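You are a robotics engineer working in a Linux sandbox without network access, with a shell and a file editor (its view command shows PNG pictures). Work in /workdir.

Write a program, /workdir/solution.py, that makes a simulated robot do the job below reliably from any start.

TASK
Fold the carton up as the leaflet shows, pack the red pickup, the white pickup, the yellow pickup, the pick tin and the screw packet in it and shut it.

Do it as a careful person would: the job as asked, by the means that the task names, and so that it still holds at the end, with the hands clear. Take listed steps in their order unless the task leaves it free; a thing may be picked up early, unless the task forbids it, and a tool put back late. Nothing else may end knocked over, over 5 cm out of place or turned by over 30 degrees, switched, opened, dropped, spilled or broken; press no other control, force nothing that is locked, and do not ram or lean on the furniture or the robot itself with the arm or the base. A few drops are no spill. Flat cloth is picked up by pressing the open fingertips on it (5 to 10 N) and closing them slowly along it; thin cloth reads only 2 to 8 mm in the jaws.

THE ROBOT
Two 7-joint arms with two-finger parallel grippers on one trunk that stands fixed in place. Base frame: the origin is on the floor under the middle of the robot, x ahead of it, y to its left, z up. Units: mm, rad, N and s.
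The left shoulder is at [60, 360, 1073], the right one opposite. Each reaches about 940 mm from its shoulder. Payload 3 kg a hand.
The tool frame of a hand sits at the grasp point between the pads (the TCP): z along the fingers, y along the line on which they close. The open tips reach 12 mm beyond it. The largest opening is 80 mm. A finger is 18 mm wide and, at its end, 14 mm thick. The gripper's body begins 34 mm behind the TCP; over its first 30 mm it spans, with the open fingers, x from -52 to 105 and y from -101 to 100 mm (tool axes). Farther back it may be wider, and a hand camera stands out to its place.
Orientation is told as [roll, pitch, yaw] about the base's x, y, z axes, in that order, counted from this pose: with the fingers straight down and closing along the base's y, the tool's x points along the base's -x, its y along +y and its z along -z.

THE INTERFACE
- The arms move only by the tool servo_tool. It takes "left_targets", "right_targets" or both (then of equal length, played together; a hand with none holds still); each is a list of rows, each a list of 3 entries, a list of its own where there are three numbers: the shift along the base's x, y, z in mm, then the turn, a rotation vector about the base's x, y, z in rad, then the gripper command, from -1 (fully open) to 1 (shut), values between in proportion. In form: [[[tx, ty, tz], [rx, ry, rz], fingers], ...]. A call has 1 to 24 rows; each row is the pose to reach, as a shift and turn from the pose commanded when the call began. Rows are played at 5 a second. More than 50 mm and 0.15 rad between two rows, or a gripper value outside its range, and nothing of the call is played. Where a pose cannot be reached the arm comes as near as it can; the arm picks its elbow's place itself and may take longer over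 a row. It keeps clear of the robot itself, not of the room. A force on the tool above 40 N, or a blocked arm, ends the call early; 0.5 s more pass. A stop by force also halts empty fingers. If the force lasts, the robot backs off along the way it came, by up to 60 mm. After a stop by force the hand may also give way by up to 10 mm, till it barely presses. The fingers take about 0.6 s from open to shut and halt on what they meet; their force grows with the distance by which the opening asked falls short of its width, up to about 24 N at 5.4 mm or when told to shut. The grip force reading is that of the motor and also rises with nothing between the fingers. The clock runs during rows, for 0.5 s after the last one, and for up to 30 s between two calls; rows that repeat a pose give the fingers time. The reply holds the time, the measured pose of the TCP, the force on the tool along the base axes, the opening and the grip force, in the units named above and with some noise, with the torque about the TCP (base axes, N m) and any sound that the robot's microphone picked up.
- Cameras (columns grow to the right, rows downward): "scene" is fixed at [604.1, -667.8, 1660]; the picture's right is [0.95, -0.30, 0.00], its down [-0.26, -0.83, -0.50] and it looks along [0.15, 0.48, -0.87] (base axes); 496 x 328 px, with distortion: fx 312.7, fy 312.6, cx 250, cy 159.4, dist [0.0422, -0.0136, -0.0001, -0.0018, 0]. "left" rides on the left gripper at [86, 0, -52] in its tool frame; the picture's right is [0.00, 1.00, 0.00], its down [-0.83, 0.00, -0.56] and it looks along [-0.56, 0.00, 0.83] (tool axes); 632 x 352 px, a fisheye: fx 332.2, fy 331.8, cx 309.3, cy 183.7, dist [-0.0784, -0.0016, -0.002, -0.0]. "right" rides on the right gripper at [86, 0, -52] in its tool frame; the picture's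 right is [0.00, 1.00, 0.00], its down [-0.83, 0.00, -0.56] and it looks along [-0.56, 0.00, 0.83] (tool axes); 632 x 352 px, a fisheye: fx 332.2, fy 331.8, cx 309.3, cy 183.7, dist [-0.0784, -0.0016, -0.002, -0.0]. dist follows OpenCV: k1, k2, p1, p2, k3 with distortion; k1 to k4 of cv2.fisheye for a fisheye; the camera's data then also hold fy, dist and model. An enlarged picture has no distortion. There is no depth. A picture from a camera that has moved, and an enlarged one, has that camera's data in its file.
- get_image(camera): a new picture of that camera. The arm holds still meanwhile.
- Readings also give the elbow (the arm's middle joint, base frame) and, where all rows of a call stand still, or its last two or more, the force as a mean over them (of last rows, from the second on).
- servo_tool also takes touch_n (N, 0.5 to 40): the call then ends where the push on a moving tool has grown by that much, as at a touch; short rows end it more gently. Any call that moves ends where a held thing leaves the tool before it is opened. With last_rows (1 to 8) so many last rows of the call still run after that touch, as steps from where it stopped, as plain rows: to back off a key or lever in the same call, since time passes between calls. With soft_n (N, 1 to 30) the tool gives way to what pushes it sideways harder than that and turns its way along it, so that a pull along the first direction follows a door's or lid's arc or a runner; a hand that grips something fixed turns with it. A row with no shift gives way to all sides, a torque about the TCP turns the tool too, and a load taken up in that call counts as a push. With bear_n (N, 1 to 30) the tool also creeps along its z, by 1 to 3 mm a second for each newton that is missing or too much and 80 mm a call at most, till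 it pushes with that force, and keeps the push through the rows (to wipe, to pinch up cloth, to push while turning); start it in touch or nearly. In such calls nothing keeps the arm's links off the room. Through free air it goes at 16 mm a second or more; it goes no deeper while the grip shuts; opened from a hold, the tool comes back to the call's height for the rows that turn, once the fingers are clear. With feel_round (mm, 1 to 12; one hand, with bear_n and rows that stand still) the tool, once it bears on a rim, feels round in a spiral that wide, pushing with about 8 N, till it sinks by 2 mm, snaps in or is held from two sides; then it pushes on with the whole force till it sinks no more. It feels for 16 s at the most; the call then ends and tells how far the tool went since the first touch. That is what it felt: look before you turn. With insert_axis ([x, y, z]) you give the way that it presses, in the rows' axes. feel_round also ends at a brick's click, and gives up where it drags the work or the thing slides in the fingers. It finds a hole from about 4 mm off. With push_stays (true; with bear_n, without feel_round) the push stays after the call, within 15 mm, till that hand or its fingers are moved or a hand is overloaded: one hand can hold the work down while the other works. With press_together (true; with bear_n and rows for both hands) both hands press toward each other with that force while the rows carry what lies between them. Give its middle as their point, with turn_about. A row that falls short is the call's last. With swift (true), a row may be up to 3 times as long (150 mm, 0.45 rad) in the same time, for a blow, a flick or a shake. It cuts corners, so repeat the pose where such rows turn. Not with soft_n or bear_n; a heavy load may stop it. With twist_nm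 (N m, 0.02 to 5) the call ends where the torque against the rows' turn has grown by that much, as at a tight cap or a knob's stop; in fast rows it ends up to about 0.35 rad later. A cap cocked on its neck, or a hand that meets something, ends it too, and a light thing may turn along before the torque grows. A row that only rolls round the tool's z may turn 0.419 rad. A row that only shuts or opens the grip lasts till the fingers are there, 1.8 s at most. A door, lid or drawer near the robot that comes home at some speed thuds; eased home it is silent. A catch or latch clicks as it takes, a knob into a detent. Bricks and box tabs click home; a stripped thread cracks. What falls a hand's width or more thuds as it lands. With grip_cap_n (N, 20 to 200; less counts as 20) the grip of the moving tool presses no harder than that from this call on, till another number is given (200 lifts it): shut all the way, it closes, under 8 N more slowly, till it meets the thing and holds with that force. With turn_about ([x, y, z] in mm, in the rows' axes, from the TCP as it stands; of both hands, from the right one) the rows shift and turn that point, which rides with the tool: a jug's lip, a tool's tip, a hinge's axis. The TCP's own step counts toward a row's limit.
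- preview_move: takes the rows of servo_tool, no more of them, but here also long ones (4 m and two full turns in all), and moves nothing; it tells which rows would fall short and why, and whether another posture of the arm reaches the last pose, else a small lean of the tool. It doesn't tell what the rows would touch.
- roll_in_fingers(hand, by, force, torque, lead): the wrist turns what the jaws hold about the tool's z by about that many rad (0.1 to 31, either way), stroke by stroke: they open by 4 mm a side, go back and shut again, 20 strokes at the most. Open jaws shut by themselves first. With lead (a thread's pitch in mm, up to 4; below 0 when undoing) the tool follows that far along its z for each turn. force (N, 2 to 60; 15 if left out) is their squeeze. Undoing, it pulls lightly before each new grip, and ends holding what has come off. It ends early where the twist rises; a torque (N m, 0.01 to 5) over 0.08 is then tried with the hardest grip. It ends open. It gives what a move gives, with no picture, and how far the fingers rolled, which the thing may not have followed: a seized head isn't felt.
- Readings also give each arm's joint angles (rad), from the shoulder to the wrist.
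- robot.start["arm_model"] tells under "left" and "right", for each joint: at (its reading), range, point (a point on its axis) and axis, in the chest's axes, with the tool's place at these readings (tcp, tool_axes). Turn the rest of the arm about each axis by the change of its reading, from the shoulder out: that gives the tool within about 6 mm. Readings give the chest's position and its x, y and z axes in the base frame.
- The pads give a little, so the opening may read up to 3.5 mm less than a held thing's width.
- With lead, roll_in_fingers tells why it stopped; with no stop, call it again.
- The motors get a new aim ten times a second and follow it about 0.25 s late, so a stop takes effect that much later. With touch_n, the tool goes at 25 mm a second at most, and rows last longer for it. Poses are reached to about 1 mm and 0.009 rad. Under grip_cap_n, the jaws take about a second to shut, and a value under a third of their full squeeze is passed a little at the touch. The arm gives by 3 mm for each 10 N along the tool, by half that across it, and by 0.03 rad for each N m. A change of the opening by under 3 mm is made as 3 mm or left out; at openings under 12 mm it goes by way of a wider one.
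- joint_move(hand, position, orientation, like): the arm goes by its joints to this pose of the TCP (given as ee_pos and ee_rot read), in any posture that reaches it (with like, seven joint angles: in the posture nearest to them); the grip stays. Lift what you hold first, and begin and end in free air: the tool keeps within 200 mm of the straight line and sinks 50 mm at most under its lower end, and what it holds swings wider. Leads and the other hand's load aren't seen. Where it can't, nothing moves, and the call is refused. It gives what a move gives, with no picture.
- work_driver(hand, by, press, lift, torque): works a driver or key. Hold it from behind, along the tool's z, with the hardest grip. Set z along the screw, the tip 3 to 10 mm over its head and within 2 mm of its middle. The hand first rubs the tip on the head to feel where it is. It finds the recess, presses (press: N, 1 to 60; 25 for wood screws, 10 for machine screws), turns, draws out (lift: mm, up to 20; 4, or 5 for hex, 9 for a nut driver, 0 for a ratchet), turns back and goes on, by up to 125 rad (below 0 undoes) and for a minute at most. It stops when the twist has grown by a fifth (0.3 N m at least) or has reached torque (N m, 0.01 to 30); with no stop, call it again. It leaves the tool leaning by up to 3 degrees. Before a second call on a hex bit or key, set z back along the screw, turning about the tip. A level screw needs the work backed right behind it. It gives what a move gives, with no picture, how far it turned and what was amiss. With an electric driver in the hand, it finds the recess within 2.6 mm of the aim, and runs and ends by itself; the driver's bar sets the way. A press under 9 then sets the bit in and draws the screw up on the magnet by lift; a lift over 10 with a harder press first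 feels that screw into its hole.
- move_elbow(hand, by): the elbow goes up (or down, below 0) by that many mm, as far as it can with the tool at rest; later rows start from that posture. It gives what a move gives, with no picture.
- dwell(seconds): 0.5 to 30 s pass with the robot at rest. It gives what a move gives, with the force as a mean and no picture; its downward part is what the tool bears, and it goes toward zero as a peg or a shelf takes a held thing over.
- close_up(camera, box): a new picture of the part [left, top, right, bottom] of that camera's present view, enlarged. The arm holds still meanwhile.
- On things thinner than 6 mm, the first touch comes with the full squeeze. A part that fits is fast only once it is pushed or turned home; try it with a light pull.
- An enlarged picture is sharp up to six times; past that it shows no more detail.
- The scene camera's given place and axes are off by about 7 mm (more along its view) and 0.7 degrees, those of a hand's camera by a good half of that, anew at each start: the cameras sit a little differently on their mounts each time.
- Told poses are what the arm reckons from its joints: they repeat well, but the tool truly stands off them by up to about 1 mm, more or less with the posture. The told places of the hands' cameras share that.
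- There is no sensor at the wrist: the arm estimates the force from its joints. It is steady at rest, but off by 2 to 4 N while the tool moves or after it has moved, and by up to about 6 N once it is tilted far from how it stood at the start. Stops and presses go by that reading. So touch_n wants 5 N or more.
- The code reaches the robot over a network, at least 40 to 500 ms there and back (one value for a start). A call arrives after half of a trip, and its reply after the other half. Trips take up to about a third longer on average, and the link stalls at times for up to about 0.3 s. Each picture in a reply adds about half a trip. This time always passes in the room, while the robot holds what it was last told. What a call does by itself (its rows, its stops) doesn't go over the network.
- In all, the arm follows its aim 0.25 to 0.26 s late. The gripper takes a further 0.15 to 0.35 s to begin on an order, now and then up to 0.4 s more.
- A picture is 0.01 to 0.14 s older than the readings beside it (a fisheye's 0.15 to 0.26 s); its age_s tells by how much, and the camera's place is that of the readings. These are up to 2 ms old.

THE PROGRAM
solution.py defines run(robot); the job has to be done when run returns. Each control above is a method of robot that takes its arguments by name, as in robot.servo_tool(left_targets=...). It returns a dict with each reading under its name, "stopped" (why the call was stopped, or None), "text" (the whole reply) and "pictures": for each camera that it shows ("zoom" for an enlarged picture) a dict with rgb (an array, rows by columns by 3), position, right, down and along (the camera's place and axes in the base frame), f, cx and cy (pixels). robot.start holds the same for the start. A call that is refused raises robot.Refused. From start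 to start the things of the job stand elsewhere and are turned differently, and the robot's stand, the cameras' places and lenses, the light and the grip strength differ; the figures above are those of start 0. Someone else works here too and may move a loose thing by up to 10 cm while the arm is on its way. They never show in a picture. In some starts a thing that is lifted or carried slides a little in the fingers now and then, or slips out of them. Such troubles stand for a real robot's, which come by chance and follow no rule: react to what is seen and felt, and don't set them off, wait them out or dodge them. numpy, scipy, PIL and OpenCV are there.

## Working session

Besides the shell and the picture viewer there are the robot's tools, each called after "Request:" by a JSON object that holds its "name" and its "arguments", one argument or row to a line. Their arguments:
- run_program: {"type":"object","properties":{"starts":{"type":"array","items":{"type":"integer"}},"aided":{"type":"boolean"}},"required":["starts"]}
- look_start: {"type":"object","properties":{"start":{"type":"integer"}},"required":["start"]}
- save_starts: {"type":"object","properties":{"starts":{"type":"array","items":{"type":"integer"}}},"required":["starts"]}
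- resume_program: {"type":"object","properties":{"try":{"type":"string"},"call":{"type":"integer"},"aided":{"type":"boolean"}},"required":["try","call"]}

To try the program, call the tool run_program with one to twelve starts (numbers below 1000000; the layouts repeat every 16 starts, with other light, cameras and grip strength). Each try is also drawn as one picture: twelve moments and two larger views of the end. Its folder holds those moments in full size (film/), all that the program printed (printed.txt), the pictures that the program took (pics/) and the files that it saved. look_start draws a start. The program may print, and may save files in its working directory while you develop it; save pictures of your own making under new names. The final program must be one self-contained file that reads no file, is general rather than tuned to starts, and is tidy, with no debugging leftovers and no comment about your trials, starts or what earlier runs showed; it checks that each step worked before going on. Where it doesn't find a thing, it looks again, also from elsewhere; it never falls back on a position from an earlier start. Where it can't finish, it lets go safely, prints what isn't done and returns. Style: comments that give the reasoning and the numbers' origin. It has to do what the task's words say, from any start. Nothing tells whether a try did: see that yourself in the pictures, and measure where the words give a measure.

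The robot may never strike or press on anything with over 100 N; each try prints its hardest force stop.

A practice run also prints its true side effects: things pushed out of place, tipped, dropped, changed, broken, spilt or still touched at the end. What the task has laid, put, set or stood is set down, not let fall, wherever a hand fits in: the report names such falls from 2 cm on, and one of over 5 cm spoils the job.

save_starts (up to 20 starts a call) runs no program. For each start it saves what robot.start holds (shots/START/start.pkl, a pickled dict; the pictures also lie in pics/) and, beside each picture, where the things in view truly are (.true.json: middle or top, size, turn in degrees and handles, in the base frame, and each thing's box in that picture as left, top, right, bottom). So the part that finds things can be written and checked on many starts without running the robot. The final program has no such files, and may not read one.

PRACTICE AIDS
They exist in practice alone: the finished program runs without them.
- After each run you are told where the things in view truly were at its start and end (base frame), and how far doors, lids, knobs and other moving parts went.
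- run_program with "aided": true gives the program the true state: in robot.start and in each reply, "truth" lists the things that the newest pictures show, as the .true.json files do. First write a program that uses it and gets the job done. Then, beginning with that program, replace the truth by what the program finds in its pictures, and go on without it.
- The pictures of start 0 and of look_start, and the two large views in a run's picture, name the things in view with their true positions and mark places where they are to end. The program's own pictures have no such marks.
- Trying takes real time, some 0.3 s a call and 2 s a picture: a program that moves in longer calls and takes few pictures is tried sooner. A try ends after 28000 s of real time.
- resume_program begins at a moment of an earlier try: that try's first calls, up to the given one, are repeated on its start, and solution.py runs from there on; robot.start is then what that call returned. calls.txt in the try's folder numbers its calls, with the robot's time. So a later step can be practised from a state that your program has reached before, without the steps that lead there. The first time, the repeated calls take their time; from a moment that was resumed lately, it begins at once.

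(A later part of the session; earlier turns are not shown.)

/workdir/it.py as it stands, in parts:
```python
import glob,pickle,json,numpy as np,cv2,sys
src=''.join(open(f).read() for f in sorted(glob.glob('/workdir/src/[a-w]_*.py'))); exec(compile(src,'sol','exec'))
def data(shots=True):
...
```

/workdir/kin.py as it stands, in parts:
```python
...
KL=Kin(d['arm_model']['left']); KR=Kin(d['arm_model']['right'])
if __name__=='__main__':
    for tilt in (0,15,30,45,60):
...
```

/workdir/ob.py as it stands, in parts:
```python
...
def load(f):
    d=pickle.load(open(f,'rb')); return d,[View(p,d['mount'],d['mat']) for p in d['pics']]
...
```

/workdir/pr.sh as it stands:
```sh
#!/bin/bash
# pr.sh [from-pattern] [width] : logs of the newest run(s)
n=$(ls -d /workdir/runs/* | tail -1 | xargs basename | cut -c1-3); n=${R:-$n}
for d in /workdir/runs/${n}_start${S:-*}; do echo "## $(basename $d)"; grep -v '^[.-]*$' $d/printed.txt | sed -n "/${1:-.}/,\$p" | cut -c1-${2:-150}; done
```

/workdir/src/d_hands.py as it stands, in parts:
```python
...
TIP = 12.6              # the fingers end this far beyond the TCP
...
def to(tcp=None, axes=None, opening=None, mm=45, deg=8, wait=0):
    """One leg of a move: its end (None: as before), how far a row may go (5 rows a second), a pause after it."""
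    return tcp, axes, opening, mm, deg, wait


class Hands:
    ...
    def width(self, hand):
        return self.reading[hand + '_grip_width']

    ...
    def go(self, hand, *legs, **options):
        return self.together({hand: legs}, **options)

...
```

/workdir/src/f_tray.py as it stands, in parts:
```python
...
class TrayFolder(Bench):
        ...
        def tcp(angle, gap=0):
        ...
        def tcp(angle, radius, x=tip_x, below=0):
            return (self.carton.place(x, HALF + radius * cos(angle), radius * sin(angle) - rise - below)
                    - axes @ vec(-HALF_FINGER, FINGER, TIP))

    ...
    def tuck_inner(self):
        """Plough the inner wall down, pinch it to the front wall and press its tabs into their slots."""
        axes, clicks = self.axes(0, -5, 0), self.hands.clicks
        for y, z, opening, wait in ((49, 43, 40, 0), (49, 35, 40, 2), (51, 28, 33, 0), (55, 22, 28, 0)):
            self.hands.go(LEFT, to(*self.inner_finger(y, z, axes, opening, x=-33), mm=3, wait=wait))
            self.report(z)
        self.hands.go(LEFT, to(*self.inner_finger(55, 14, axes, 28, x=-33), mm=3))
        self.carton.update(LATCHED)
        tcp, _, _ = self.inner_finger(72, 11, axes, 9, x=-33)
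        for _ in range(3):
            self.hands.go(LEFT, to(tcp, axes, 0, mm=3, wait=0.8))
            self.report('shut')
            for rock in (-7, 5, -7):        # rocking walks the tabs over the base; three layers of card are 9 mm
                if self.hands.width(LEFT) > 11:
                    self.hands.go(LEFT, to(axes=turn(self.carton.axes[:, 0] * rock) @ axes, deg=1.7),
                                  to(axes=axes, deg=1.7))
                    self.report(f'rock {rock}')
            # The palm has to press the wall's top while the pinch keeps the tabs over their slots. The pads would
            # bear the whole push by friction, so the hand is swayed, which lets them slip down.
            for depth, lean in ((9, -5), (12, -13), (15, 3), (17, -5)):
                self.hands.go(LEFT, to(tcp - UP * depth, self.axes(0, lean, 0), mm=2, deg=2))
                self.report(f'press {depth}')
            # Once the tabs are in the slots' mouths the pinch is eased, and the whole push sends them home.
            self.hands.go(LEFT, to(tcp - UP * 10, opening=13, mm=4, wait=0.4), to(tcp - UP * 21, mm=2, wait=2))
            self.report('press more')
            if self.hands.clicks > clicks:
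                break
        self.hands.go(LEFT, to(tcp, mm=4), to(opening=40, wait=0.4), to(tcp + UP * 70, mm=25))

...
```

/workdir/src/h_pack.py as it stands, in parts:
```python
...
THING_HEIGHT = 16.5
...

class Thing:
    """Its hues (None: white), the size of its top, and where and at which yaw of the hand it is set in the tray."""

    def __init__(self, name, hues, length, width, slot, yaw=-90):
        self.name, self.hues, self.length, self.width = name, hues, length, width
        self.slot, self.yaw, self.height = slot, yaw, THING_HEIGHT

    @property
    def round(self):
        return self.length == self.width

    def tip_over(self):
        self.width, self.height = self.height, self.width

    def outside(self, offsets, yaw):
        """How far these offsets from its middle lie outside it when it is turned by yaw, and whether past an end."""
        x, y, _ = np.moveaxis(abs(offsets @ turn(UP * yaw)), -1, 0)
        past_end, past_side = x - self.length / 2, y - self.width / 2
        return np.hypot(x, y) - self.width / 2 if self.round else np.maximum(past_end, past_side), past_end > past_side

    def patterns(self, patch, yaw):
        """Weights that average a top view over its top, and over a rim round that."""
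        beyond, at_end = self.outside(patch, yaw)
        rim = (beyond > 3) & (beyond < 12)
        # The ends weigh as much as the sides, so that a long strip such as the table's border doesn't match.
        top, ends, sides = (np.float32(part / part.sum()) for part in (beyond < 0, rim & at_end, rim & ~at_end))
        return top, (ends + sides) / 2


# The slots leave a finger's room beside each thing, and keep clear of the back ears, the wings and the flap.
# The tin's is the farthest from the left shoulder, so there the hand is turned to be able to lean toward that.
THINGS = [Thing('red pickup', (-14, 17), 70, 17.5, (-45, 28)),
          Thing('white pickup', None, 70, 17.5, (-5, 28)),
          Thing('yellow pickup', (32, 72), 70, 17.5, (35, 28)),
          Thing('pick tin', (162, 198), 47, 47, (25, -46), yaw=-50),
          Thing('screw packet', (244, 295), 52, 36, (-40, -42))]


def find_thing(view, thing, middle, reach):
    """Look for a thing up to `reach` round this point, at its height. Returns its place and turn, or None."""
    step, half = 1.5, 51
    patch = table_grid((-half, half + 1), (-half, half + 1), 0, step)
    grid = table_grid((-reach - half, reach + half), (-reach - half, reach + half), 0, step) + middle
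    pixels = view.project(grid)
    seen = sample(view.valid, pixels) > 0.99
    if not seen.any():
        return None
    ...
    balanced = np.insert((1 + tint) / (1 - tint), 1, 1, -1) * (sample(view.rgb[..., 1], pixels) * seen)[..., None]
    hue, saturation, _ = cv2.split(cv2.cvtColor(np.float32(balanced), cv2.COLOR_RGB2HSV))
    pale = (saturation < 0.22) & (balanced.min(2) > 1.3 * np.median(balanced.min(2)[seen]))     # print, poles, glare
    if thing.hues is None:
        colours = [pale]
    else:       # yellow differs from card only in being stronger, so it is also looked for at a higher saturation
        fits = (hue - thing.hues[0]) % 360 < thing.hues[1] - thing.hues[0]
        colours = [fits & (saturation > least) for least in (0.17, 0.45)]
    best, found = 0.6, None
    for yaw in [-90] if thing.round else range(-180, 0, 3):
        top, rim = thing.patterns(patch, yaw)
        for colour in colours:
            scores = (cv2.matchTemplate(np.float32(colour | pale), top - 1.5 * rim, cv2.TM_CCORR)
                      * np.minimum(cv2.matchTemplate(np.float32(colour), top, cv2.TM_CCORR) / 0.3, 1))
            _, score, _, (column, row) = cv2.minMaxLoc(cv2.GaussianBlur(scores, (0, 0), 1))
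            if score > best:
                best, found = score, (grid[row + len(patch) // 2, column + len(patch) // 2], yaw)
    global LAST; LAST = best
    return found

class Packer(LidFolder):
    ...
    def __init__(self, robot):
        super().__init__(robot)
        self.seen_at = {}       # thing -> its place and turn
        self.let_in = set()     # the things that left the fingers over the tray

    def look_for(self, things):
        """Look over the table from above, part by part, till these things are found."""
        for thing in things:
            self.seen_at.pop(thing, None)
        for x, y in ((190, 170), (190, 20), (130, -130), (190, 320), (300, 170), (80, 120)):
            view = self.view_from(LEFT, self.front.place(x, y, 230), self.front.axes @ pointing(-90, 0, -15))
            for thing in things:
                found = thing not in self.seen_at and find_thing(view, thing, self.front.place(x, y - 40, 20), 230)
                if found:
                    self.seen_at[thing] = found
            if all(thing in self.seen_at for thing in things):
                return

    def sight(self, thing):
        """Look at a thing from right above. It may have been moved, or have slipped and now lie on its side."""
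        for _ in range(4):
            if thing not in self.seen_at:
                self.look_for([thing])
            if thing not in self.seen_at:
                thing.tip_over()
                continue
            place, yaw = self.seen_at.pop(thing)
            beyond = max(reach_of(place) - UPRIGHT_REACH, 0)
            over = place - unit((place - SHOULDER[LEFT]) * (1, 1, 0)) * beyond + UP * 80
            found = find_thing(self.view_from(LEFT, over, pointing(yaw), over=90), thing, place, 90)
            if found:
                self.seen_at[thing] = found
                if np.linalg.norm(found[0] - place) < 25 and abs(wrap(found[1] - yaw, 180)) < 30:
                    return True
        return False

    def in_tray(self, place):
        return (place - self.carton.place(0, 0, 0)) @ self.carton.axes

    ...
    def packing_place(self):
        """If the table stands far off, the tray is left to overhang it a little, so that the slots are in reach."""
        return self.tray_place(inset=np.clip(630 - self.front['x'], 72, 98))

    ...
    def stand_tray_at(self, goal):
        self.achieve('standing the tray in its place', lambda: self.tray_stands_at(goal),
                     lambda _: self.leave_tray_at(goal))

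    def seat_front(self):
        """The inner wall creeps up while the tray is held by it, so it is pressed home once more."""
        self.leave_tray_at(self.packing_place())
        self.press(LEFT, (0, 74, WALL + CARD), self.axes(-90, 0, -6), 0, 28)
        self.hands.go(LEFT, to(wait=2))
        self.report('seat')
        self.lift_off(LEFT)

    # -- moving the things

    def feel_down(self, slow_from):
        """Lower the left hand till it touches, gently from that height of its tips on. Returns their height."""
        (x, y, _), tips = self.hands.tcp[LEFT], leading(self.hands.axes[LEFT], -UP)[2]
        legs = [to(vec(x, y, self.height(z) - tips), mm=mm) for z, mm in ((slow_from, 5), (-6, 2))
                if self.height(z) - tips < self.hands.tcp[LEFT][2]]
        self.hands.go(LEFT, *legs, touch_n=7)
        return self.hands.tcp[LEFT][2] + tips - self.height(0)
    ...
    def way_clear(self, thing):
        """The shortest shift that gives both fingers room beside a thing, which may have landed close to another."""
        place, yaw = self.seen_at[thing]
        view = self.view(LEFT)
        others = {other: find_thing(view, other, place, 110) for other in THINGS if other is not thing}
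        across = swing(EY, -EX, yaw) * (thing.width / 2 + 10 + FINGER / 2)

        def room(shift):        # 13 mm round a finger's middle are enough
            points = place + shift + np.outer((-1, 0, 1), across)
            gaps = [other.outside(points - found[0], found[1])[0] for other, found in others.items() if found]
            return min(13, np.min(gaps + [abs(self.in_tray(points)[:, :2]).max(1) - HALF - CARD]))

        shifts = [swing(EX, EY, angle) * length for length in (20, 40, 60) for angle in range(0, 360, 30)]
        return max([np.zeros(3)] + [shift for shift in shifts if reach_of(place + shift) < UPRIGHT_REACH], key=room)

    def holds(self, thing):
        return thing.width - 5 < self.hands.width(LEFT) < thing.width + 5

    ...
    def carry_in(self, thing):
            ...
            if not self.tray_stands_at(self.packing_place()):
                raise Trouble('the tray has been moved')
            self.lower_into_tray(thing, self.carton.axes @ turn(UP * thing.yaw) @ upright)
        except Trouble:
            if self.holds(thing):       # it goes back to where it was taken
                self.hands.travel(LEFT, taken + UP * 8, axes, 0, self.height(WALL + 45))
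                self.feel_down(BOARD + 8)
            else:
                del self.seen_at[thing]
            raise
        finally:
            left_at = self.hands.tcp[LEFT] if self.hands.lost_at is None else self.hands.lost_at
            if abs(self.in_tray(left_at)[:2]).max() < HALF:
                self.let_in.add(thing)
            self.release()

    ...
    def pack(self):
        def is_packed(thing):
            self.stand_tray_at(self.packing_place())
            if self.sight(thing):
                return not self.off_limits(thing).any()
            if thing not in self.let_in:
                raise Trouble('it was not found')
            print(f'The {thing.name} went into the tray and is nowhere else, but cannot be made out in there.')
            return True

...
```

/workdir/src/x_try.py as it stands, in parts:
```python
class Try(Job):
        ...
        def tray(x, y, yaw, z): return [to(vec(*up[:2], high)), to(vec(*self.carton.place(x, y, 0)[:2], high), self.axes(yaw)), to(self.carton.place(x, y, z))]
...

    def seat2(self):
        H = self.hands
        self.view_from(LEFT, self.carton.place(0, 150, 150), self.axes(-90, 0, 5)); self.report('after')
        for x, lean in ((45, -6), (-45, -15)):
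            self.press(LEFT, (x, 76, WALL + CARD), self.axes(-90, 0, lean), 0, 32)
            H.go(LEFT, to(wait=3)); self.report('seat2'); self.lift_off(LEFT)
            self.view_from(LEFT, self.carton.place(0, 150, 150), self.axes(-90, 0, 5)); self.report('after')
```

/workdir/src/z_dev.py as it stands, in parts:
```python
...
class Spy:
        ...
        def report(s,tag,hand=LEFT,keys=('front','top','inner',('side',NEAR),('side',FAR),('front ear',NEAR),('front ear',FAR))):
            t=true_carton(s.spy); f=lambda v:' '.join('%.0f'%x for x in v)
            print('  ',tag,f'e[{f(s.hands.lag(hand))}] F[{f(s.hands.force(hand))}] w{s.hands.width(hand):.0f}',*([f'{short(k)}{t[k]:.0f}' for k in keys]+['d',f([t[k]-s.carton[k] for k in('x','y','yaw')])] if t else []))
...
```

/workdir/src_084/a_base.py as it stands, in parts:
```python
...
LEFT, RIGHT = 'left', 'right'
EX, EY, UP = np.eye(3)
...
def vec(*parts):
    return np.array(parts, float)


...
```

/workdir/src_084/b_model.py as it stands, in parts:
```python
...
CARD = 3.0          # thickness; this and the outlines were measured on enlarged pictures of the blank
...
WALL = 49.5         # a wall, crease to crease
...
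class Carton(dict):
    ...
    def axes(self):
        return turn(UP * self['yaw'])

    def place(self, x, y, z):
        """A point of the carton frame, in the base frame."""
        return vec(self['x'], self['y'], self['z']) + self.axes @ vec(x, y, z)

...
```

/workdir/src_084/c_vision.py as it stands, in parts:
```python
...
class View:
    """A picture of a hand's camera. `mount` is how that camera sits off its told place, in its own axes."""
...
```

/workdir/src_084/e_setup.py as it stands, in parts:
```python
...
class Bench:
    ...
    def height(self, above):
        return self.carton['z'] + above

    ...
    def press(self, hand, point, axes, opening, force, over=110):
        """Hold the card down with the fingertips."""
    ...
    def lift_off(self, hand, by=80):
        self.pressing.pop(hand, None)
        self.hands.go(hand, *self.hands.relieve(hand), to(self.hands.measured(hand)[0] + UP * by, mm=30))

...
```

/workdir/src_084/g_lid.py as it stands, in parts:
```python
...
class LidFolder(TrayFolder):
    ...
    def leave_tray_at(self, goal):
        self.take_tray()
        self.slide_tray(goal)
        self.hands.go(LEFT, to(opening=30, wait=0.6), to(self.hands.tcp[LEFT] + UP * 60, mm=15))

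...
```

```bash
cd /workdir && for s in 25 31 16; do R=084 S=$s ./pr.sh '== lay_blank' 130 | sed '/== calib/,$d' ; done; python - <<'E'
import pickle,glob
for f in sorted(glob.glob('/workdir/runs/08[0-4]*/ckpt.pkl')):
  D=pickle.load(open(f,'rb')); L=[v[5].get('packing board') for v in D.values() if v[5].get('packing board')]
  if L: print(f[14:-9],L[0]['centre'][:2],L[0]['yaw'],L[-1]['centre'][:2],L[-1]['yaw'],round([v[0]['room'] or 0 for v in D.values()][-1]))
E
```

```text
## 084_start25
== lay_blank call 17 t31
  see20 r q1.00 723 -211 18.1 err 1.4 -0.2 0.1
  see25 r q0.97 681 -223 15.4 err 1.2 -0.3 -0.6
  see30 r q0.85 656 -223 1.3 err 1.6 -0.6 0.3
  see35 r q0.87 658 -236 1.2 err 1.8 -0.8 0.2
  see40 r q0.84 593 -236 -0.2 err 1.4 -0.3 -0.2
## 084_start31
== lay_blank call 17 t34
  see20 r q0.89 700 -320 -17.1 err 0.8 -0.9 -0.1
  see25 r q0.93 632 -316 -2.5 err 1.0 -0.5 -0.5
  see30 r q0.91 631 -285 -0.8 err -0.1 -0.7 0.2
  see35 r q0.95 592 -284 -0.7 err 1.1 -1.2 0.3
## 084_start16
== lay_blank call 17 t37
  see20 r q0.96 710 -219 10.7 err -0.5 -1.0 -0.3
  see25 r q0.98 666 -226 9.3 err -0.2 -0.1 0.3
  see30 r q0.93 651 -228 1.0 err 0.0 -0.5 -0.0
  see35 r q0.94 591 -227 -0.0 err 0.2 -0.3 -0.0
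080_start10 [795.0, 118.0] 101.0 [795.0, 118.0] 101.0 15
081_start1 [769.0, 92.0] -88.0 [769.0, 92.0] -88.0 4
081_start12 [783.0, 103.0] 90.0 [783.0, 103.0] 90.0 21
081_start2 [715.0, 204.0] 86.0 [715.0, 204.0] 86.0 118
081_start3 [722.0, 209.0] 73.0 [722.0, 209.0] 73.0 117
081_start4 [723.0, 197.0] -74.0 [723.0, 197.0] -74.0 80
081_start5 [724.0, 110.0] -109.0 [724.0, 110.0] -109.0 20
082_start3 [722.0, 209.0] 73.0 [722.0, 209.0] 73.0 117
083_start3 [722.0, 209.0] 73.0 [722.0, 209.0] 73.0 117
084_start16 [782.0, 106.0] -88.0 [782.0, 106.0] -88.0 18
084_start17 [769.0, 92.0] -88.0 [769.0, 92.0] -88.0 4
084_start22 [724.0, 174.0] -74.0 [724.0, 174.0] -74.0 58
084_start23 [715.0, 133.0] -91.0 [715.0, 133.0] -91.0 49
084_start24 [734.0, 162.0] -98.0 [734.0, 162.0] -98.0 78
084_start25 [720.0, 85.0] -78.0 [717.0, 77.0] -76.0 -22
084_start27 [713.0, 104.0] 73.0 [713.0, 104.0] 73.0 16
084_start31 [724.0, 13.0] -90.0 [724.0, 13.0] -90.0 -70
```

```bash
cd /workdir && python - <<'E'
p='src/h_pack.py'; s=open(p).read()
a=s.index("    def seat_front(self):"); b=s.index("    # -- moving the things")
s=s[:a]+s[b:]
s=s.replace('''        self.stand_tray_at(self.packing_place())
        self.look_for(THINGS)''','''        self.leave_tray_at(self.packing_place())
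        self.stand_tray_at(self.packing_place())
        self.look_for(THINGS)''')
open(p,'w').write(s)
p='src/f_tray.py'; s=open(p).read()
s=s.rstrip('\n')+'''
        # The tabs click at half their depth. A fingertip, lower on the inside, sends the inner wall all the way down.
        self.press(LEFT, (0, 74, WALL + CARD), self.axes(-90, 0, -6), 0, 28)
        self.hands.go(LEFT, to(wait=2))
        self.report('seat')
        self.lift_off(LEFT)
'''
s=s.replace("to(tcp - UP * 21, mm=2, wait=2))","to(tcp - UP * 21, mm=2, wait=1))")
open(p,'w').write(s)
p='src/x_try.py'; s=open(p).read()
s=s[:s.index("    def seat2")]
open(p,'w').write(s)
E
./mk Try "pack2 shut2 end"
```

```text
(no output)
```

Request:
{"name": "resume_program", "arguments": {
  "try": "084_start25",
  "call": 344,
  "aided": true
}}

```text
start 25: the program ran to its end; ended at 1416 s after 633 calls; force stops 0; side effects: none; picture: runs/089_start25/film.png
truly, at the start (base frame, mm): carton middle [722.0, -211.0, 741.0], turned -162.0 degrees; red pickup middle [820.0, 116.0, 758.0], turned -74.0 degrees; carton inside top [722.0, -212.0, 743.0], turned -162.0 degrees; white pickup middle [765.0, 96.0, 758.0], turned -83.0 degrees; yellow pickup middle [710.0, 77.0, 758.0], turned -76.0 degrees; pick tin middle [628.0, 107.0, 757.0], turned -68.0 degrees; screw packet middle [644.0, 28.0, 757.0], turned -84.0 degrees; carton right front ear middle [581.0, -139.0, 741.0], turned to -0.0 degrees (shut 90.0, open 0.0); carton right side middle [616.0, -246.0, 741.0], turned to 0.0 degrees (shut 90.0, open 0.0); carton front wall middle [687.0, -105.0, 741.0], turned to -0.0 degrees (shut 90.0, open 0.0); carton wall top middle [678.0, -79.0, 741.0], turned to -0.0 degrees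 (shut 90.0, open 0.0); carton right back ear middle [651.0, -351.0, 741.0], turned to 0.0 degrees (shut 90.0, open 0.0); carton inner wall middle [669.0, -53.0, 741.0], turned to -0.0 degrees (shut 90.0, open 0.0); grey t-shirt middle [715.0, 356.0, 781.0], its own corners (two of the hem, then the upper outer ends) [[579.0, 400.0, 742.0], [715.0, 374.0, 741.0], [629.0, 279.0, 743.0], [645.0, 434.0, 741.0]], the middle of its top edge [854.0, 347.0, 749.0], 13% lying open; packing board middle [720.0, 85.0, 744.0], turned -78.0 degrees; carton back wall middle [757.0, -317.0, 741.0], turned to -0.0 degrees (shut 90.0, open 0.0)
truly, at the end (base frame, mm): carton middle [631.0, -131.0, 741.0], turned -180.0 degrees; red pickup middle [817.0, 113.0, 758.0], turned -72.0 degrees; carton inside top [631.0, -132.0, 743.0], turned -180.0 degrees; white pickup middle [762.0, 91.0, 758.0], turned -81.0 degrees; yellow pickup middle [708.0, 69.0, 758.0], turned -74.0 degrees; pick tin middle [625.0, 95.0, 757.0], turned -66.0 degrees; screw packet middle [676.0, 72.0, 767.0], turned -74.0 degrees; carton lid flap middle [631.0, -393.0, 881.0], turned to 56.2 degrees (shut 90.0, open 0.0); carton wall top middle [631.0, -47.0, 791.0], turned to 80.0 degrees (shut 90.0, open 0.0); carton lid middle [631.0, -325.0, 815.0], turned to -0.6 degrees (shut 90.0, open 0.0); carton right lid wing middle [552.0, -318.0, 833.0], turned to 97.8 degrees (shut 90.0, open 0.0); carton left lid wing middle [711.0, -317.0, 833.0], turned to 97.5 degrees (shut 90.0, open 0.0); packing board middle [717.0, 77.0, 744.0], turned -76.0 degrees; carton front wall middle [631.0, -44.0, 766.0], turned to 89.5 degrees (shut 90.0, open 0.0); carton inner wall middle [631.0, -51.0, 768.0], turned to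 99.1 degrees (shut 90.0, open 0.0); carton left side middle [717.0, -131.0, 766.0], turned to 90.7 degrees (shut 90.0, open 0.0)
truly, parts that move: carton right front ear turns from 90 (shut) to 0 (open) degrees: -0 at the start, -0 to 89.6 on the way, 89.6 at the end; carton right side turns from 90 (shut) to 0 (open) degrees: 0 at the start, 0 to 91 on the way, 91 at the end; carton front wall turns from 90 (shut) to 0 (open) degrees: -0 at the start, -0 to 89.9 on the way, 89.5 at the end; carton wall top turns from 90 (shut) to 0 (open) degrees: -0 at the start, -0 to 82 on the way, 80 at the end; carton right back ear turns from 90 (shut) to 0 (open) degrees: 0 at the start, 0 to 93.7 on the way, 93.6 at the end; carton inner wall turns from 90 (shut) to 0 (open) degrees: -0 at the start, -0 to 99.5 on the way, 99.1 at the end; carton back wall turns from 90 (shut) to 0 (open) degrees: -0 at the start, -0 to 35.3 on the way, 34.7 at the end; carton left side turns from 90 (shut) to 0 (open) degrees: 90.8 at the start, 90.7 to 90.8 on the way, 90.7 at the end
0.6 -0.7 0.2 BA34/35
   RETRY it was not found
TROUBLE packing the screw packet (it was not found)
---------------------------------------------------------------------------------------------------------------------------------------------------------------------------------------------------------------------------------------------------------------------------------------------------------------------------------------------------------------------------------------------------------------------------------------------------------------------------------------------------------------------------------------------------------------------------------------------------------------------------------------------------------------------------------------------------------------------------------------------------------------------------------------------------------------------------------------------------------------------------------------------------------------------------------------------------------------------------------------------------------------------------------------------------------------------------------------------------------------------------------------------------------------------------------------------------------------------------------------------------------------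---------------------------------------------------------------------------------------------------------------------------------------------------------------------------------------------------------------------------------------------------------------------------------------------------------------------------------------------------------------------------------------------------------------------------------------------------------------------------------------------------------------------------------------------------------------------------------------------------------------------------------------------------------------------------------------------------------------------------------------------------------------------------------------------------------------------------------------------------------------------------------------------------------------------------------------------------------------------------------------------------------------------------------------------------------------------------------------------------------------------------------------------------------------------------------------------------------------------------------
```

```bash
cd /workdir; ./pr.sh . 130 | grep -v "wound\|see[0-9]* r"
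```

```text
## 089_start25
restored 088_start25 seat_front
== pack2 call 344 t728
  thing358 screw packet 645 16 -81 r679 q0.85 in 15 147 err 0.1 -0.8 1 z757 tilt0
   foot 7.2 e[0 -0 0] F[-0 -1 0] w56 d -0 -1 0
  DROP screw packet
   RETRY test drop
   RETRY it was not found
   RETRY it was not found
   RETRY it was not found
   RETRY it was not found
   RETRY it was not found
   RETRY it was not found
   RETRY it was not found
   RETRY packing the screw packet (it was not found)
  see649 l q0.68 627 -132 -0.3 err -1.6 -0.7 -0.3 BA30/35
   RETRY it was not found
   RETRY it was not found
   RETRY it was not found
   RETRY it was not found
   RETRY it was not found
   RETRY it was not found
   RETRY it was not found
   RETRY it was not found
TROUBLE packing the screw packet (it was not found)
```

```bash
cd /workdir && cat > tip.py <<'E'
import glob,pickle,json,sys,numpy as np,cv2
from PIL import Image
src=''.join(open(f).read() for f in sorted(glob.glob('/workdir/src/[a-w]_*.py'))).replace('best, found = 0.6, None','best, found = 0.2, None'); exec(compile(src,'sol','exec'))
def pic(run,n):
    j=json.load(open(f'runs/{run}/pics/{n}_left.json')); j={k:(np.array(v) if isinstance(v,list) else v) for k,v in j.items()}
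    j['rgb']=np.array(Image.open(f'runs/{run}/pics/{n}_left.png').convert('RGB')); return j
if __name__=='__main__':
  d=pickle.load(open('runs/087_start25/it360.pkl','rb'))
  th=THINGS[4]
  for n in (428,431,434):
    p=pic('087_start25',n)
    if 'fy' not in p: p.update(fy=d['pic']['fy'],dist=d['pic']['dist'])
    v=View(p,d['mount'],d['mat'])
    for L,w in ((52,36),(52,16.5),(56,22),(60,26)):
        th.length,th.width=L,w
        print(n,w,find_thing(v,th,vec(690,80,760),120),round(LAST,2))
E
python tip.py
```

```text
428 36 (array([672.,  71., 760.]), -90) 0.53
428 16.5 (array([670.5,  53. , 760. ]), -69) 0.59
428 22 (array([672.,  56., 760.]), -78) 0.63
428 26 (array([672.,  62., 760.]), -78) 0.68
431 36 (array([672. ,  69.5, 760. ]), -90) 0.71
431 16.5 (array([672. ,  69.5, 760. ]), -72) 0.8
431 22 (array([672. ,  69.5, 760. ]), -75) 0.95
431 26 (array([673.5,  69.5, 760. ]), -75) 0.91
434 36 (array([673.5,  71. , 760. ]), -90) 0.48
434 16.5 (array([672. ,  72.5, 760. ]), -81) 0.64
434 22 (array([673.5,  68. , 760. ]), -78) 0.68
434 26 (array([676.5,  51.5, 760. ]), -78) 0.65
```

```bash
cd /workdir && python - <<'E'
p='src/h_pack.py'; s=open(p).read()
a=s.index("class Thing:"); b=s.index("    def outside(self, offsets, yaw):")
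s=s[:a]+'''class Outline:
    """A thing as seen from above: a rectangle, or a disc if it is as long as it is wide."""

    def __init__(self, length, width):
        self.length, self.width, self.round = length, width, length == width

'''+s[b:]
s=s.replace('''        return top, (ends + sides) / 2

''','''        return top, (ends + sides) / 2


class Thing(Outline):
    """Its hues (None: white), the size of its top, and where and at which yaw of the hand it is set in the tray."""

    def __init__(self, name, hues, length, width, slot, yaw=-90):
        super().__init__(length, width)
        self.name, self.hues, self.slot, self.yaw = name, hues, slot, yaw
        self.on_its_side = Outline(length + 4, THING_HEIGHT + 5)       # some of its other faces show as well

''')
s=s.replace('''def find_thing(view, thing, middle, reach):''','''def find_thing(view, thing, outlines, middle, reach):''')
s=s.replace('''    for yaw in [-90] if thing.round else range(-180, 0, 3):
        top, rim = thing.patterns(patch, yaw)
''','''    for outline, yaw in [(o, yaw) for o in outlines for yaw in ([-90] if o.round else range(-180, 0, 3))]:
        top, rim = outline.patterns(patch, yaw)
''')
s=s.replace('''        self.let_in = set()     # the things that left the fingers over the tray
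''','''        self.slipped = set()
        self.let_in = set()     # the things that left the fingers over the tray

    def find(self, view, thing, middle, reach):
        return find_thing(view, thing, [thing] + [thing.on_its_side] * (thing in self.slipped), middle, reach)
''')
s=s.replace("and find_thing(view, thing, self.front","and self.find(view, thing, self.front").replace("found = find_thing(self.view_from","found = self.find(self.view_from").replace("{other: find_thing(view","{other: self.find(view")
s=s.replace('''                thing.tip_over()
                continue
''','''                break
''')
s=s.replace('''"""Look at a thing from right above. It may have been moved, or have slipped and now lie on its side."""''','''"""Look at a thing from right above. It may have been moved since it was last seen, or have slipped."""''')
s=s.replace("        return thing.width - 5 < self.hands.width(LEFT) < thing.width + 5","        return THING_HEIGHT - 5 < self.hands.width(LEFT) < thing.width + 5")
s=s.replace('''                del self.seen_at[thing]
            raise''','''                self.slipped.add(thing)
                del self.seen_at[thing]
            raise''')
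open(p,'w').write(s)
E
sed -n 75,240p src/h_pack.py; ./mk Try "pack2 shut2 end"
```

```text
                best, found = score, (grid[row + len(patch) // 2, column + len(patch) // 2], yaw)
    global LAST; LAST = best
    return found


class Packer(LidFolder):
    """Step 9 of the leaflet. The left hand packs, and the right one keeps its camera on the tray."""

    GRIP_AT = 4.5           # the fingertips stay this far over a thing's foot, so that the palm clears the walls

    def __init__(self, robot):
        super().__init__(robot)
        self.seen_at = {}       # thing -> its place and turn
        self.slipped = set()
        self.let_in = set()     # the things that left the fingers over the tray

    def find(self, view, thing, middle, reach):
        return find_thing(view, thing, [thing] + [thing.on_its_side] * (thing in self.slipped), middle, reach)

    def look_for(self, things):
        """Look over the table from above, part by part, till these things are found."""
        for thing in things:
            self.seen_at.pop(thing, None)
        for x, y in ((190, 170), (190, 20), (130, -130), (190, 320), (300, 170), (80, 120)):
            view = self.view_from(LEFT, self.front.place(x, y, 230), self.front.axes @ pointing(-90, 0, -15))
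            for thing in things:
                found = thing not in self.seen_at and self.find(view, thing, self.front.place(x, y - 40, 20), 230)
                if found:
                    self.seen_at[thing] = found
            if all(thing in self.seen_at for thing in things):
                return

    def sight(self, thing):
        """Look at a thing from right above. It may have been moved since it was last seen, or have slipped."""
        for _ in range(4):
            if thing not in self.seen_at:
                self.look_for([thing])
            if thing not in self.seen_at:
                break
            place, yaw = self.seen_at.pop(thing)
            beyond = max(reach_of(place) - UPRIGHT_REACH, 0)
            over = place - unit((place - SHOULDER[LEFT]) * (1, 1, 0)) * beyond + UP * 80
            found = self.find(self.view_from(LEFT, over, pointing(yaw), over=90), thing, place, 90)
            if found:
                self.seen_at[thing] = found
                if np.linalg.norm(found[0] - place) < 25 and abs(wrap(found[1] - yaw, 180)) < 30:
                    return True
        return False

    def in_tray(self, place):
        return (place - self.carton.place(0, 0, 0)) @ self.carton.axes

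    def off_limits(self, thing, margin=0):
        """How far a thing lies outside the room that the wings (|x| over 76) and the flap (y over 73) leave free."""
        place, yaw = self.seen_at[thing]
        extent = abs(turn(UP * (yaw - self.carton['yaw']) * (not thing.round))) @ vec(thing.length, thing.width, 0) / 2
        middle = self.in_tray(place) * (1, 1, 0)
        self.note(thing, middle, margin)
        return middle - np.clip(middle, vec(-76, -88, -99) + extent + margin, vec(76, 73, 99) - extent - margin)

    # -- where the tray stands

    def packing_place(self):
        """If the table stands far off, the tray is left to overhang it a little, so that the slots are in reach."""
        return self.tray_place(inset=np.clip(630 - self.front['x'], 72, 98))

    def tray_stands_at(self, goal):
        """The right camera sees the tray only to about 8 mm from here, so it just checks what the left hand knows."""
        def is_near(other):
            return (np.linalg.norm(self.in_tray(other.place(0, 0, 0))) < 13
                    and abs(wrap(self.carton['yaw'] - other['yaw'])) < 4)

        known = self.carton
        self.observe(RIGHT, (0, -260, 250), (90, 0, 0), {'back': (10, 60)}, over=250)
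        if not is_near(known):
            return False
        self.carton = known
        return is_near(goal)

    def stand_tray_at(self, goal):
        self.achieve('standing the tray in its place', lambda: self.tray_stands_at(goal),
                     lambda _: self.leave_tray_at(goal))

    # -- moving the things

    def feel_down(self, slow_from):
        """Lower the left hand till it touches, gently from that height of its tips on. Returns their height."""
        (x, y, _), tips = self.hands.tcp[LEFT], leading(self.hands.axes[LEFT], -UP)[2]
        legs = [to(vec(x, y, self.height(z) - tips), mm=mm) for z, mm in ((slow_from, 5), (-6, 2))
                if self.height(z) - tips < self.hands.tcp[LEFT][2]]
        self.hands.go(LEFT, *legs, touch_n=7)
        return self.hands.tcp[LEFT][2] + tips - self.height(0)

    def drag(self, thing, shift, aside=0):
        """Slide a thing with the shut fingertips on its top; they have more friction on it than it has below."""
        place, yaw = self.seen_at[thing]
        x, y, _ = place - SHOULDER[LEFT]
        axes = pointing(math.degrees(math.atan2(y, x)) - 180, *lean_to_reach(place + aside))
        above = vec(*(place + aside)[:2], self.height(WALL + 8)) - leading(axes, -UP)
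        self.hands.travel(LEFT, above, axes, 0, self.height(90))
        top = self.feel_down(BOARD + THING_HEIGHT + 6)
        tcp, shift = self.hands.tcp[LEFT] - UP * 5 * GIVE, shift * (1, 1, 0)
        self.hands.go(LEFT, to(tcp, mm=2), to(tcp + shift, mm=5))
        self.report(f'dragged {top:.1f} {shift.round()}', LEFT, ())
        self.lift_off(LEFT, 70)
        self.seen_at[thing] = place + shift, yaw

    def way_clear(self, thing):
        """The shortest shift that gives both fingers room beside a thing, which may have landed close to another."""
        place, yaw = self.seen_at[thing]
        view = self.view(LEFT)
        others = {other: self.find(view, other, place, 110) for other in THINGS if other is not thing}
        across = swing(EY, -EX, yaw) * (thing.width / 2 + 10 + FINGER / 2)

        def room(shift):        # 13 mm round a finger's middle are enough
            points = place + shift + np.outer((-1, 0, 1), across)
            gaps = [other.outside(points - found[0], found[1])[0] for other, found in others.items() if found]
            return min(13, np.min(gaps + [abs(self.in_tray(points)[:, :2]).max(1) - HALF - CARD]))

        shifts = [swing(EX, EY, angle) * length for length in (20, 40, 60) for angle in range(0, 360, 30)]
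        return max([np.zeros(3)] + [shift for shift in shifts if reach_of(place + shift) < UPRIGHT_REACH], key=room)

    def holds(self, thing):
        return THING_HEIGHT - 5 < self.hands.width(LEFT) < thing.width + 5

    def release(self):
        self.loaded.clear()
        self.hands.go(LEFT, to(opening=self.hands.width(LEFT) + 9, wait=0.8),
                      to(self.hands.tcp[LEFT] + UP * 20, mm=8), to(self.hands.tcp[LEFT] + UP * 70, mm=25))

    def lower_into_tray(self, thing, axes):
        """Carry what the hand holds to its slot and down, till it rests on the base or on another thing."""
        # It stays just clear of the other things as long as it can, so that it wouldn't fall far.
        # Over the wall it has 24 mm to spare, in case it has slid or tilted in the fingers.
        low, high = self.hands.tcp[LEFT][2] + 26 - self.height(0), WALL + CARD + 24 + self.GRIP_AT + TIP
        x, y, _ = (0, 150, 0) if self.in_tray(self.hands.tcp[LEFT])[1] > 150 else self.in_tray(self.hands.tcp[LEFT])
        self.hands.go(LEFT, to(self.hands.tcp[LEFT] + UP * 26, mm=8), to(self.carton.place(x, y, low), axes, mm=25))
        for share in (1, 0.8, 0.6):     # if it lands on an ear or a wall, try nearer to the middle
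            if not self.holds(thing):
                break
            slot = self.carton.place(*vec(*thing.slot) * share, high)
            self.hands.go(LEFT, to(vec(*self.hands.tcp[LEFT][:2], slot[2]), mm=25), to(slot, mm=25))
            tips = self.feel_down(CARD + self.GRIP_AT + 12) if self.holds(thing) else np.inf
            self.report(f'down {tips:.1f}', LEFT, ())
            if tips < CARD + THING_HEIGHT + self.GRIP_AT + 6:
                self.seen_at[thing] = vec(*slot[:2], self.height(20)), wrap(self.carton['yaw'], 180) - 90
                return
        raise Trouble('it found no room in the tray' if self.holds(thing) else 'it slipped out of the fingers')

    def carry_in(self, thing):
        # It is taken with the lean that its slot needs, so that it stays level all the way.
        place, yaw = self.seen_at[thing]
        upright = pointing(0, *lean_to_reach(self.carton.place(*thing.slot, 0)) @ turn(UP * thing.yaw)[:2, :2])
        axes = turn(UP * yaw) @ upright
        self.hands.travel(LEFT, vec(*place[:2], self.height(WALL + 8 + TIP)), axes, thing.width + 20, self.height(90))
        foot = self.feel_down(BOARD + 8)
        self.report(f'foot {foot:.1f}', LEFT, ())
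        taken = self.hands.tcp[LEFT] + UP * self.GRIP_AT
        self.hands.go(LEFT, to(taken, mm=3), to(opening=0, wait=1))
        if not self.holds(thing):
            raise Trouble('it is not in the fingers')
        self.loaded.add(LEFT)
        self.hands.lost_at = None
        try:
            if not self.tray_stands_at(self.packing_place()):
                raise Trouble('the tray has been moved')
```

```bash
cd /workdir && python - <<'E'
p='src/h_pack.py'; s=open(p).read()
a=s.index("        low, high = self.hands.tcp[LEFT][2] + 26"); b=s.index("        for share in (1, 0.8, 0.6)")
s=s[:a]+'''        lifted, high = self.hands.tcp[LEFT] + UP * 26, WALL + CARD + 24 + self.GRIP_AT + TIP
        before_wall = to(self.carton.place(0, 150, lifted[2] - self.height(0)), axes, mm=25)
        self.hands.go(LEFT, to(lifted, mm=8), *[before_wall] * (self.in_tray(lifted)[1] > 150))
'''+s[b:]
s=s.replace("slot[2]), mm=25), to(slot, mm=25))","slot[2]), mm=25), to(slot, axes, mm=25))")
s=s.replace("*[before_wall] * (self.in_tray(lifted)[1] > 150))","*([before_wall] if self.in_tray(lifted)[1] > 150 else []))")
open(p,'w').write(s)
E
./mk Try "pack2 shut2 end"
```

```text
(no output)
```

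Request:
{"name": "resume_program", "arguments": {
  "try": "084_start25",
  "call": 344,
  "aided": true
}}

```text
start 25: the program ran to its end; ended at 1247 s after 351 calls; force stops 2, the hardest at 40 N; side effects: px tin was dropped, not set down; pick tin was let fall 6 cm into its place; picture: runs/090_start25/film.png
truly, at the start (base frame, mm): carton middle [722.0, -211.0, 741.0], turned -162.0 degrees; red pickup middle [820.0, 116.0, 758.0], turned -74.0 degrees; carton inside top [722.0, -212.0, 743.0], turned -162.0 degrees; white pickup middle [765.0, 96.0, 758.0], turned -83.0 degrees; yellow pickup middle [710.0, 77.0, 758.0], turned -76.0 degrees; pick tin middle [628.0, 107.0, 757.0], turned -68.0 degrees; screw packet middle [644.0, 28.0, 757.0], turned -84.0 degrees; carton right front ear middle [581.0, -139.0, 741.0], turned to -0.0 degrees (shut 90.0, open 0.0); carton right side middle [616.0, -246.0, 741.0], turned to 0.0 degrees (shut 90.0, open 0.0); carton front wall middle [687.0, -105.0, 741.0], turned to -0.0 degrees (shut 90.0, open 0.0); carton wall top middle [678.0, -79.0, 741.0], turned to -0.0 degrees (shut 90.0, open 0.0); carton right back ear middle [651.0, -351.0, 741.0], turned to 0.0 degrees (shut 90.0, open 0.0); carton inner wall middle [669.0, -53.0, 741.0], turned to -0.0 degrees (shut 90.0, open 0.0); grey t-shirt middle [715.0, 356.0, 781.0], its own corners (two of the hem, then the upper outer ends) [[579.0, 400.0, 742.0], [715.0, 374.0, 741.0], [629.0, 279.0, 743.0], [645.0, 434.0, 741.0]], the middle of its top edge [854.0, 347.0, 749.0], 13% lying open; packing board middle [720.0, 85.0, 744.0], turned -78.0 degrees; carton back wall middle [757.0, -317.0, 741.0], turned to -0.0 degrees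 (shut 90.0, open 0.0)
truly, at the end (base frame, mm): carton middle [631.0, -130.0, 741.0], turned 179.0 degrees; red pickup middle [816.0, 115.0, 758.0], turned -72.0 degrees; carton inside top [631.0, -132.0, 743.0], turned 179.0 degrees; white pickup middle [762.0, 93.0, 758.0], turned -81.0 degrees; yellow pickup middle [665.0, -102.0, 752.0], turned -90.0 degrees; pick tin middle [697.0, -78.0, 766.0], turned -122.0 degrees; screw packet middle [591.0, -171.0, 751.0], turned -92.0 degrees; carton lid flap middle [628.0, -394.0, 879.0], turned to 56.2 degrees (shut 90.0, open 0.0); carton lid middle [629.0, -326.0, 814.0], turned to -0.9 degrees (shut 90.0, open 0.0); carton wall top middle [632.0, -47.0, 791.0], turned to 78.9 degrees (shut 90.0, open 0.0); carton right lid wing middle [550.0, -317.0, 832.0], turned to 97.8 degrees (shut 90.0, open 0.0); carton left lid wing middle [709.0, -319.0, 831.0], turned to 97.5 degrees (shut 90.0, open 0.0); carton inner wall middle [632.0, -51.0, 768.0], turned to 100.2 degrees (shut 90.0, open 0.0); carton left side middle [717.0, -131.0, 766.0], turned to 90.7 degrees (shut 90.0, open 0.0); carton front wall middle [632.0, -44.0, 766.0], turned to 89.5 degrees (shut 90.0, open 0.0); carton left back ear middle [689.0, -213.0, 766.0], turned to 92.6 degrees (shut 90.0, open 0.0)
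truly, parts that move: carton right front ear turns from 90 (shut) to 0 (open) degrees: -0 at the start, -0 to 89.6 on the way, 89.6 at the end; carton right side turns from 90 (shut) to 0 (open) degrees: 0 at the start, 0 to 91 on the way, 90.9 at the end; carton front wall turns from 90 (shut) to 0 (open) degrees: -0 at the start, -0 to 89.9 on the way, 89.5 at the end; carton wall top turns from 90 (shut) to 0 (open) degrees: -0 at the start, -0 to 82 on the way, 78.9 at the end; carton right back ear turns from 90 (shut) to 0 (open) degrees: 0 at the start, 0 to 93.7 on the way, 93.6 at the end; carton inner wall turns from 90 (shut) to 0 (open) degrees: -0 at the start, -0 to 100.7 on the way, 100.2 at the end; carton back wall turns from 90 (shut) to 0 (open) degrees: -0 at the start, -0 to 35.3 on the way, 34.2 at the end; carton left side turns from 90 (shut) to 0 (open) degrees: 90.8 at the start, 90.7 to 90.8 on the way, 90.7 at the end
.89 -1.61]
   RETRY a pose was out of reach
TROUBLE packing the pick tin (a pose was out of reach)
-------------------------------------------------------------------------------------------------------------------------------------------------------------------------------------------------------------------------------------------------------------------------------------------------------------------------------------------------------------------------------------------------------------------------------------------------------------------------------------------------------------------------------------------------------------------------------------------------------------------------------------------------------------------------------------------------------------------------------------------------------------------------------------------------------------------------------------------------------------------------------------------------------------------------------------------------------------------------------------------------------------------------------------------------------------------------------------------------------------------------------------------------------------------------------------------------------------------------------------------------------------------------------------------------------------------------------------------------------------------------------------------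-----------------------------------------------------------------------------------------------------------------------------------------------------------------------------------------------------------------------------------------------------------------------------------------------------------------------------------------------------------------------------------------------------------------------------------------------------------------------------------------------------------------------------------------------------------------------------------------------------------------------------------------------------------------------------------------------------------------------------------------------------------------------------------------------------------------------------------------------------------------------------------------------------------------------------------------------------------------------------------------------------------------------------------------------------------------------------------------------------
```

```bash
cd /workdir; ./pr.sh . 130 | grep -v "wound\|see[0-9]* r"
```

```text
## 090_start25
restored 089_start25 pack2
== pack2 call 344 t728
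  thing358 screw packet 645 16 -81 r679 q0.84 in 15 147 err 0.1 -0.8 1 z757 tilt0
   foot 7.2 e[0 0 0] F[1 0 3] w56 d -0 -1 0
  DROP screw packet
   RETRY test drop
  thing377 screw packet 680 55 -75 r691 q0.72 in 49 186 err 4.6 -16.8 0 z767 tilt90
   dragged 43.3 [-40.   0.   0.] e[0 0 -0] F[2 0 0] w0 d -0 -1 0
  thing392 screw packet 662 73 -96 r667 q0.89 in 32 204 err 0.1 -1.8 2 z757 tilt180
   dragged 23.1 [-35. -20.  -0.] e[1 0 3] F[4 4 9] w0 d -0 -1 0
  thing404 screw packet 645 59 -102 r658 q0.91 in 15 190 err 1.5 -1.8 -2 z757 tilt180
   dragged 23.1 [-17. -10.  -0.] e[2 1 3] F[4 1 7] w0 d -0 -1 0
  thing416 screw packet 637 54 -102 r653 q0.90 in 7 184 err 0.1 -2.3 -1 z757 tilt180
   STOP stopped in row 6 (left hand): the force on the tool passed its limit at 40 N (the readings are from after the 
   RETRY stopped in row 6 (left hand): the force on the tool passed its limit at 40 N (the readings are from after the stop); the 
  thing428 screw packet 646 54 -102 r661 q0.90 in 16 184 err 1.1 -1.3 -2 z757 tilt180
   dragged 23.5 [-20.   0.   0.] e[1 -0 3] F[5 -1 8] w0 d -0 -1 0
  thing440 screw packet 635 54 -102 r652 q0.87 in 5 184 err 0.1 -1.3 -1 z757 tilt180
   STOP stopped in row 5 (left hand): the force on the tool passed its limit at 40 N (the readings are from after the 
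   RETRY stopped in row 5 (left hand): the force on the tool passed its limit at 40 N (the readings are from after the stop); the 
  thing452 screw packet 638 52 -102 r655 q0.88 in 8 183 err -0.9 -1.8 -1 z757 tilt180
   RETRY packing the screw packet (stopped in row 5 (left hand): the force on the tool passed its limit at 40 N (the readings are 
  see456 l q0.67 627 -132 -0.4 err -1.5 -0.8 -0.4 BA25/35
  thing473 screw packet 639 54 -102 r655 q0.88 in 9 184 err 0.1 -0.3 -1 z757 tilt180
   foot 7.2 e[0 -0 0] F[1 1 1] w56 d 1 0 0
  DROP screw packet
   RETRY test drop
  thing492 screw packet 680 54 -75 r691 q0.73 in 49 184 err 4.6 -18.3 -1 z767 tilt90
   dragged 43.1 [-40.   0.   0.] e[1 -0 0] F[3 0 1] w0 d 1 0 0
  thing504 screw packet 650 67 -72 r659 q0.87 in 20 198 err 1.1 -1.8 2 z757 tilt0
   foot 7.3 e[1 0 0] F[0 -1 1] w56 d 1 0 0
   down 5.5 e[1 -1 0] F[2 -1 1] w35 d 1 0 0
  see522 l q0.65 624 -130 -0.4 err -1.6 -0.2 -0.4 BA34/34
  thing533 screw packet 591 -171 -90 r751 q0.79 in -39 -40 err 0.7 0.2 1 z751 tilt0
  thing539 yellow pickup 708 70 -75 r710 q0.88 in 78 201 err 0.1 -1.8 -1 z758 tilt0
   foot 7.3 e[0 -0 0] F[2 -1 2] w37 d 1 -1 0
  DROP yellow pickup
   RETRY test drop
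  thing558 yellow pickup 738 88 -81 r731 q0.73 in 108 219 err -0.9 -1.8 0 z758 tilt0
   dragged 24.2 [-35.  20.   0.] e[1 -1 3] F[4 -3 5] w0 d 1 -1 0
  thing570 yellow pickup 706 107 -81 r694 q0.89 in 76 237 err 1.5 -1.3 0 z758 tilt0
   foot 7.2 e[1 -0 0] F[1 -0 2] w37 d 1 -1 0
   STOP stopped in row 9 (left hand): the held thing left the tool; the commanded pose is now the measured one
   RETRY it slipped out of the fingers
  thing591 yellow pickup 656 49 -90 r672 q0.90 in 25 180 err 0.6 -0.8 -2 z758 tilt0
   foot 7.2 e[0 1 0] F[2 0 1] w37 d 1 -1 0
   down 5.1 e[-0 0 0] F[1 -0 2] w18 d 1 -1 0
  thing609 yellow pickup 665 -100 -90 r759 q0.89 in 35 31 err 0.5 2.4 0 z752 tilt0
  thing615 pick tin 603 97 -90 r603 q0.87 in -27 227 err 1.1 -1.8 0 z757 tilt0
   foot 7.7 e[-0 -0 0] F[2 -1 3] w66 d 1 -1 0
  DROP pick tin
   RETRY test drop
   NOTE left hand short: row 5 (row 5: the arm is stretched; short by 39.0 mm and 0.0 rad) L[0.68 1.14 0.04 0.50 -0.24 1.67 -0.88]
   RETRY a pose was out of reach
   NOTE left hand short: row 5 (row 5: the arm is stretched; short by 39.0 mm and 0.0 rad) L[0.66 1.20 0.14 0.40 -0.33 1.72 -0.87]
   RETRY a pose was out of reach
   NOTE left hand short: row 5 (row 5: the arm is stretched; short by 39.0 mm and 0.0 rad) L[0.66 1.16 0.13 0.46 -0.32 1.69 -0.87]
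   RETRY a pose was out of reach
   NOTE left hand short: row 5 (row 5: the arm is stretched; short by 41.0 mm and 0.0 rad) L[0.67 1.16 0.08 0.47 -0.27 1.68 -0.88]
   RETRY a pose was out of reach
   NOTE left hand short: row 5 (row 5: the arm is stretched; short by 40.0 mm and 0.0 rad) L[0.67 1.17 0.08 0.45 -0.27 1.70 -0.88]
   RETRY a pose was out of reach
   NOTE left hand short: row 5 (row 5: the arm is stretched; short by 41.0 mm and 0.0 rad) L[0.70 1.16 -0.04 0.47 -0.17 1.68 -0.90
   RETRY a pose was out of reach
   NOTE left hand short: row 5 (row 5: the arm is stretched; short by 41.0 mm and 0.0 rad) L[0.71 1.17 -0.07 0.44 -0.14 1.69 -0.91
   RETRY a pose was out of reach
TROUBLE packing the pick tin (a pose was out of reach)
```

```bash
cd /workdir && grep -n -i -B6 -A2 "force" runs/090_start25/calls.txt | cut -c1-220 | head -40; grep -n "wound\|near" runs/090_start25/printed.txt | cut -c1-150 | head; sed -n '75,90p' runs/090_start25/calls.txt | cut -c1-200
```

```text
75 150.9 s servo_tool
76 156.3 s servo_tool
77 159.8 s servo_tool
78 162.0 s servo_tool
79 162.9 s servo_tool
80 163.0 s get_image
81 165.5 s servo_tool
82 166.9 s servo_tool
83 168.2 s servo_tool
84 169.4 s servo_tool
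85 170.4 s servo_tool
86 170.4 s get_image
87 171.9 s joint_move
88 173.5 s servo_tool
89 176.5 s servo_tool
90 177.6 s servo_tool
```

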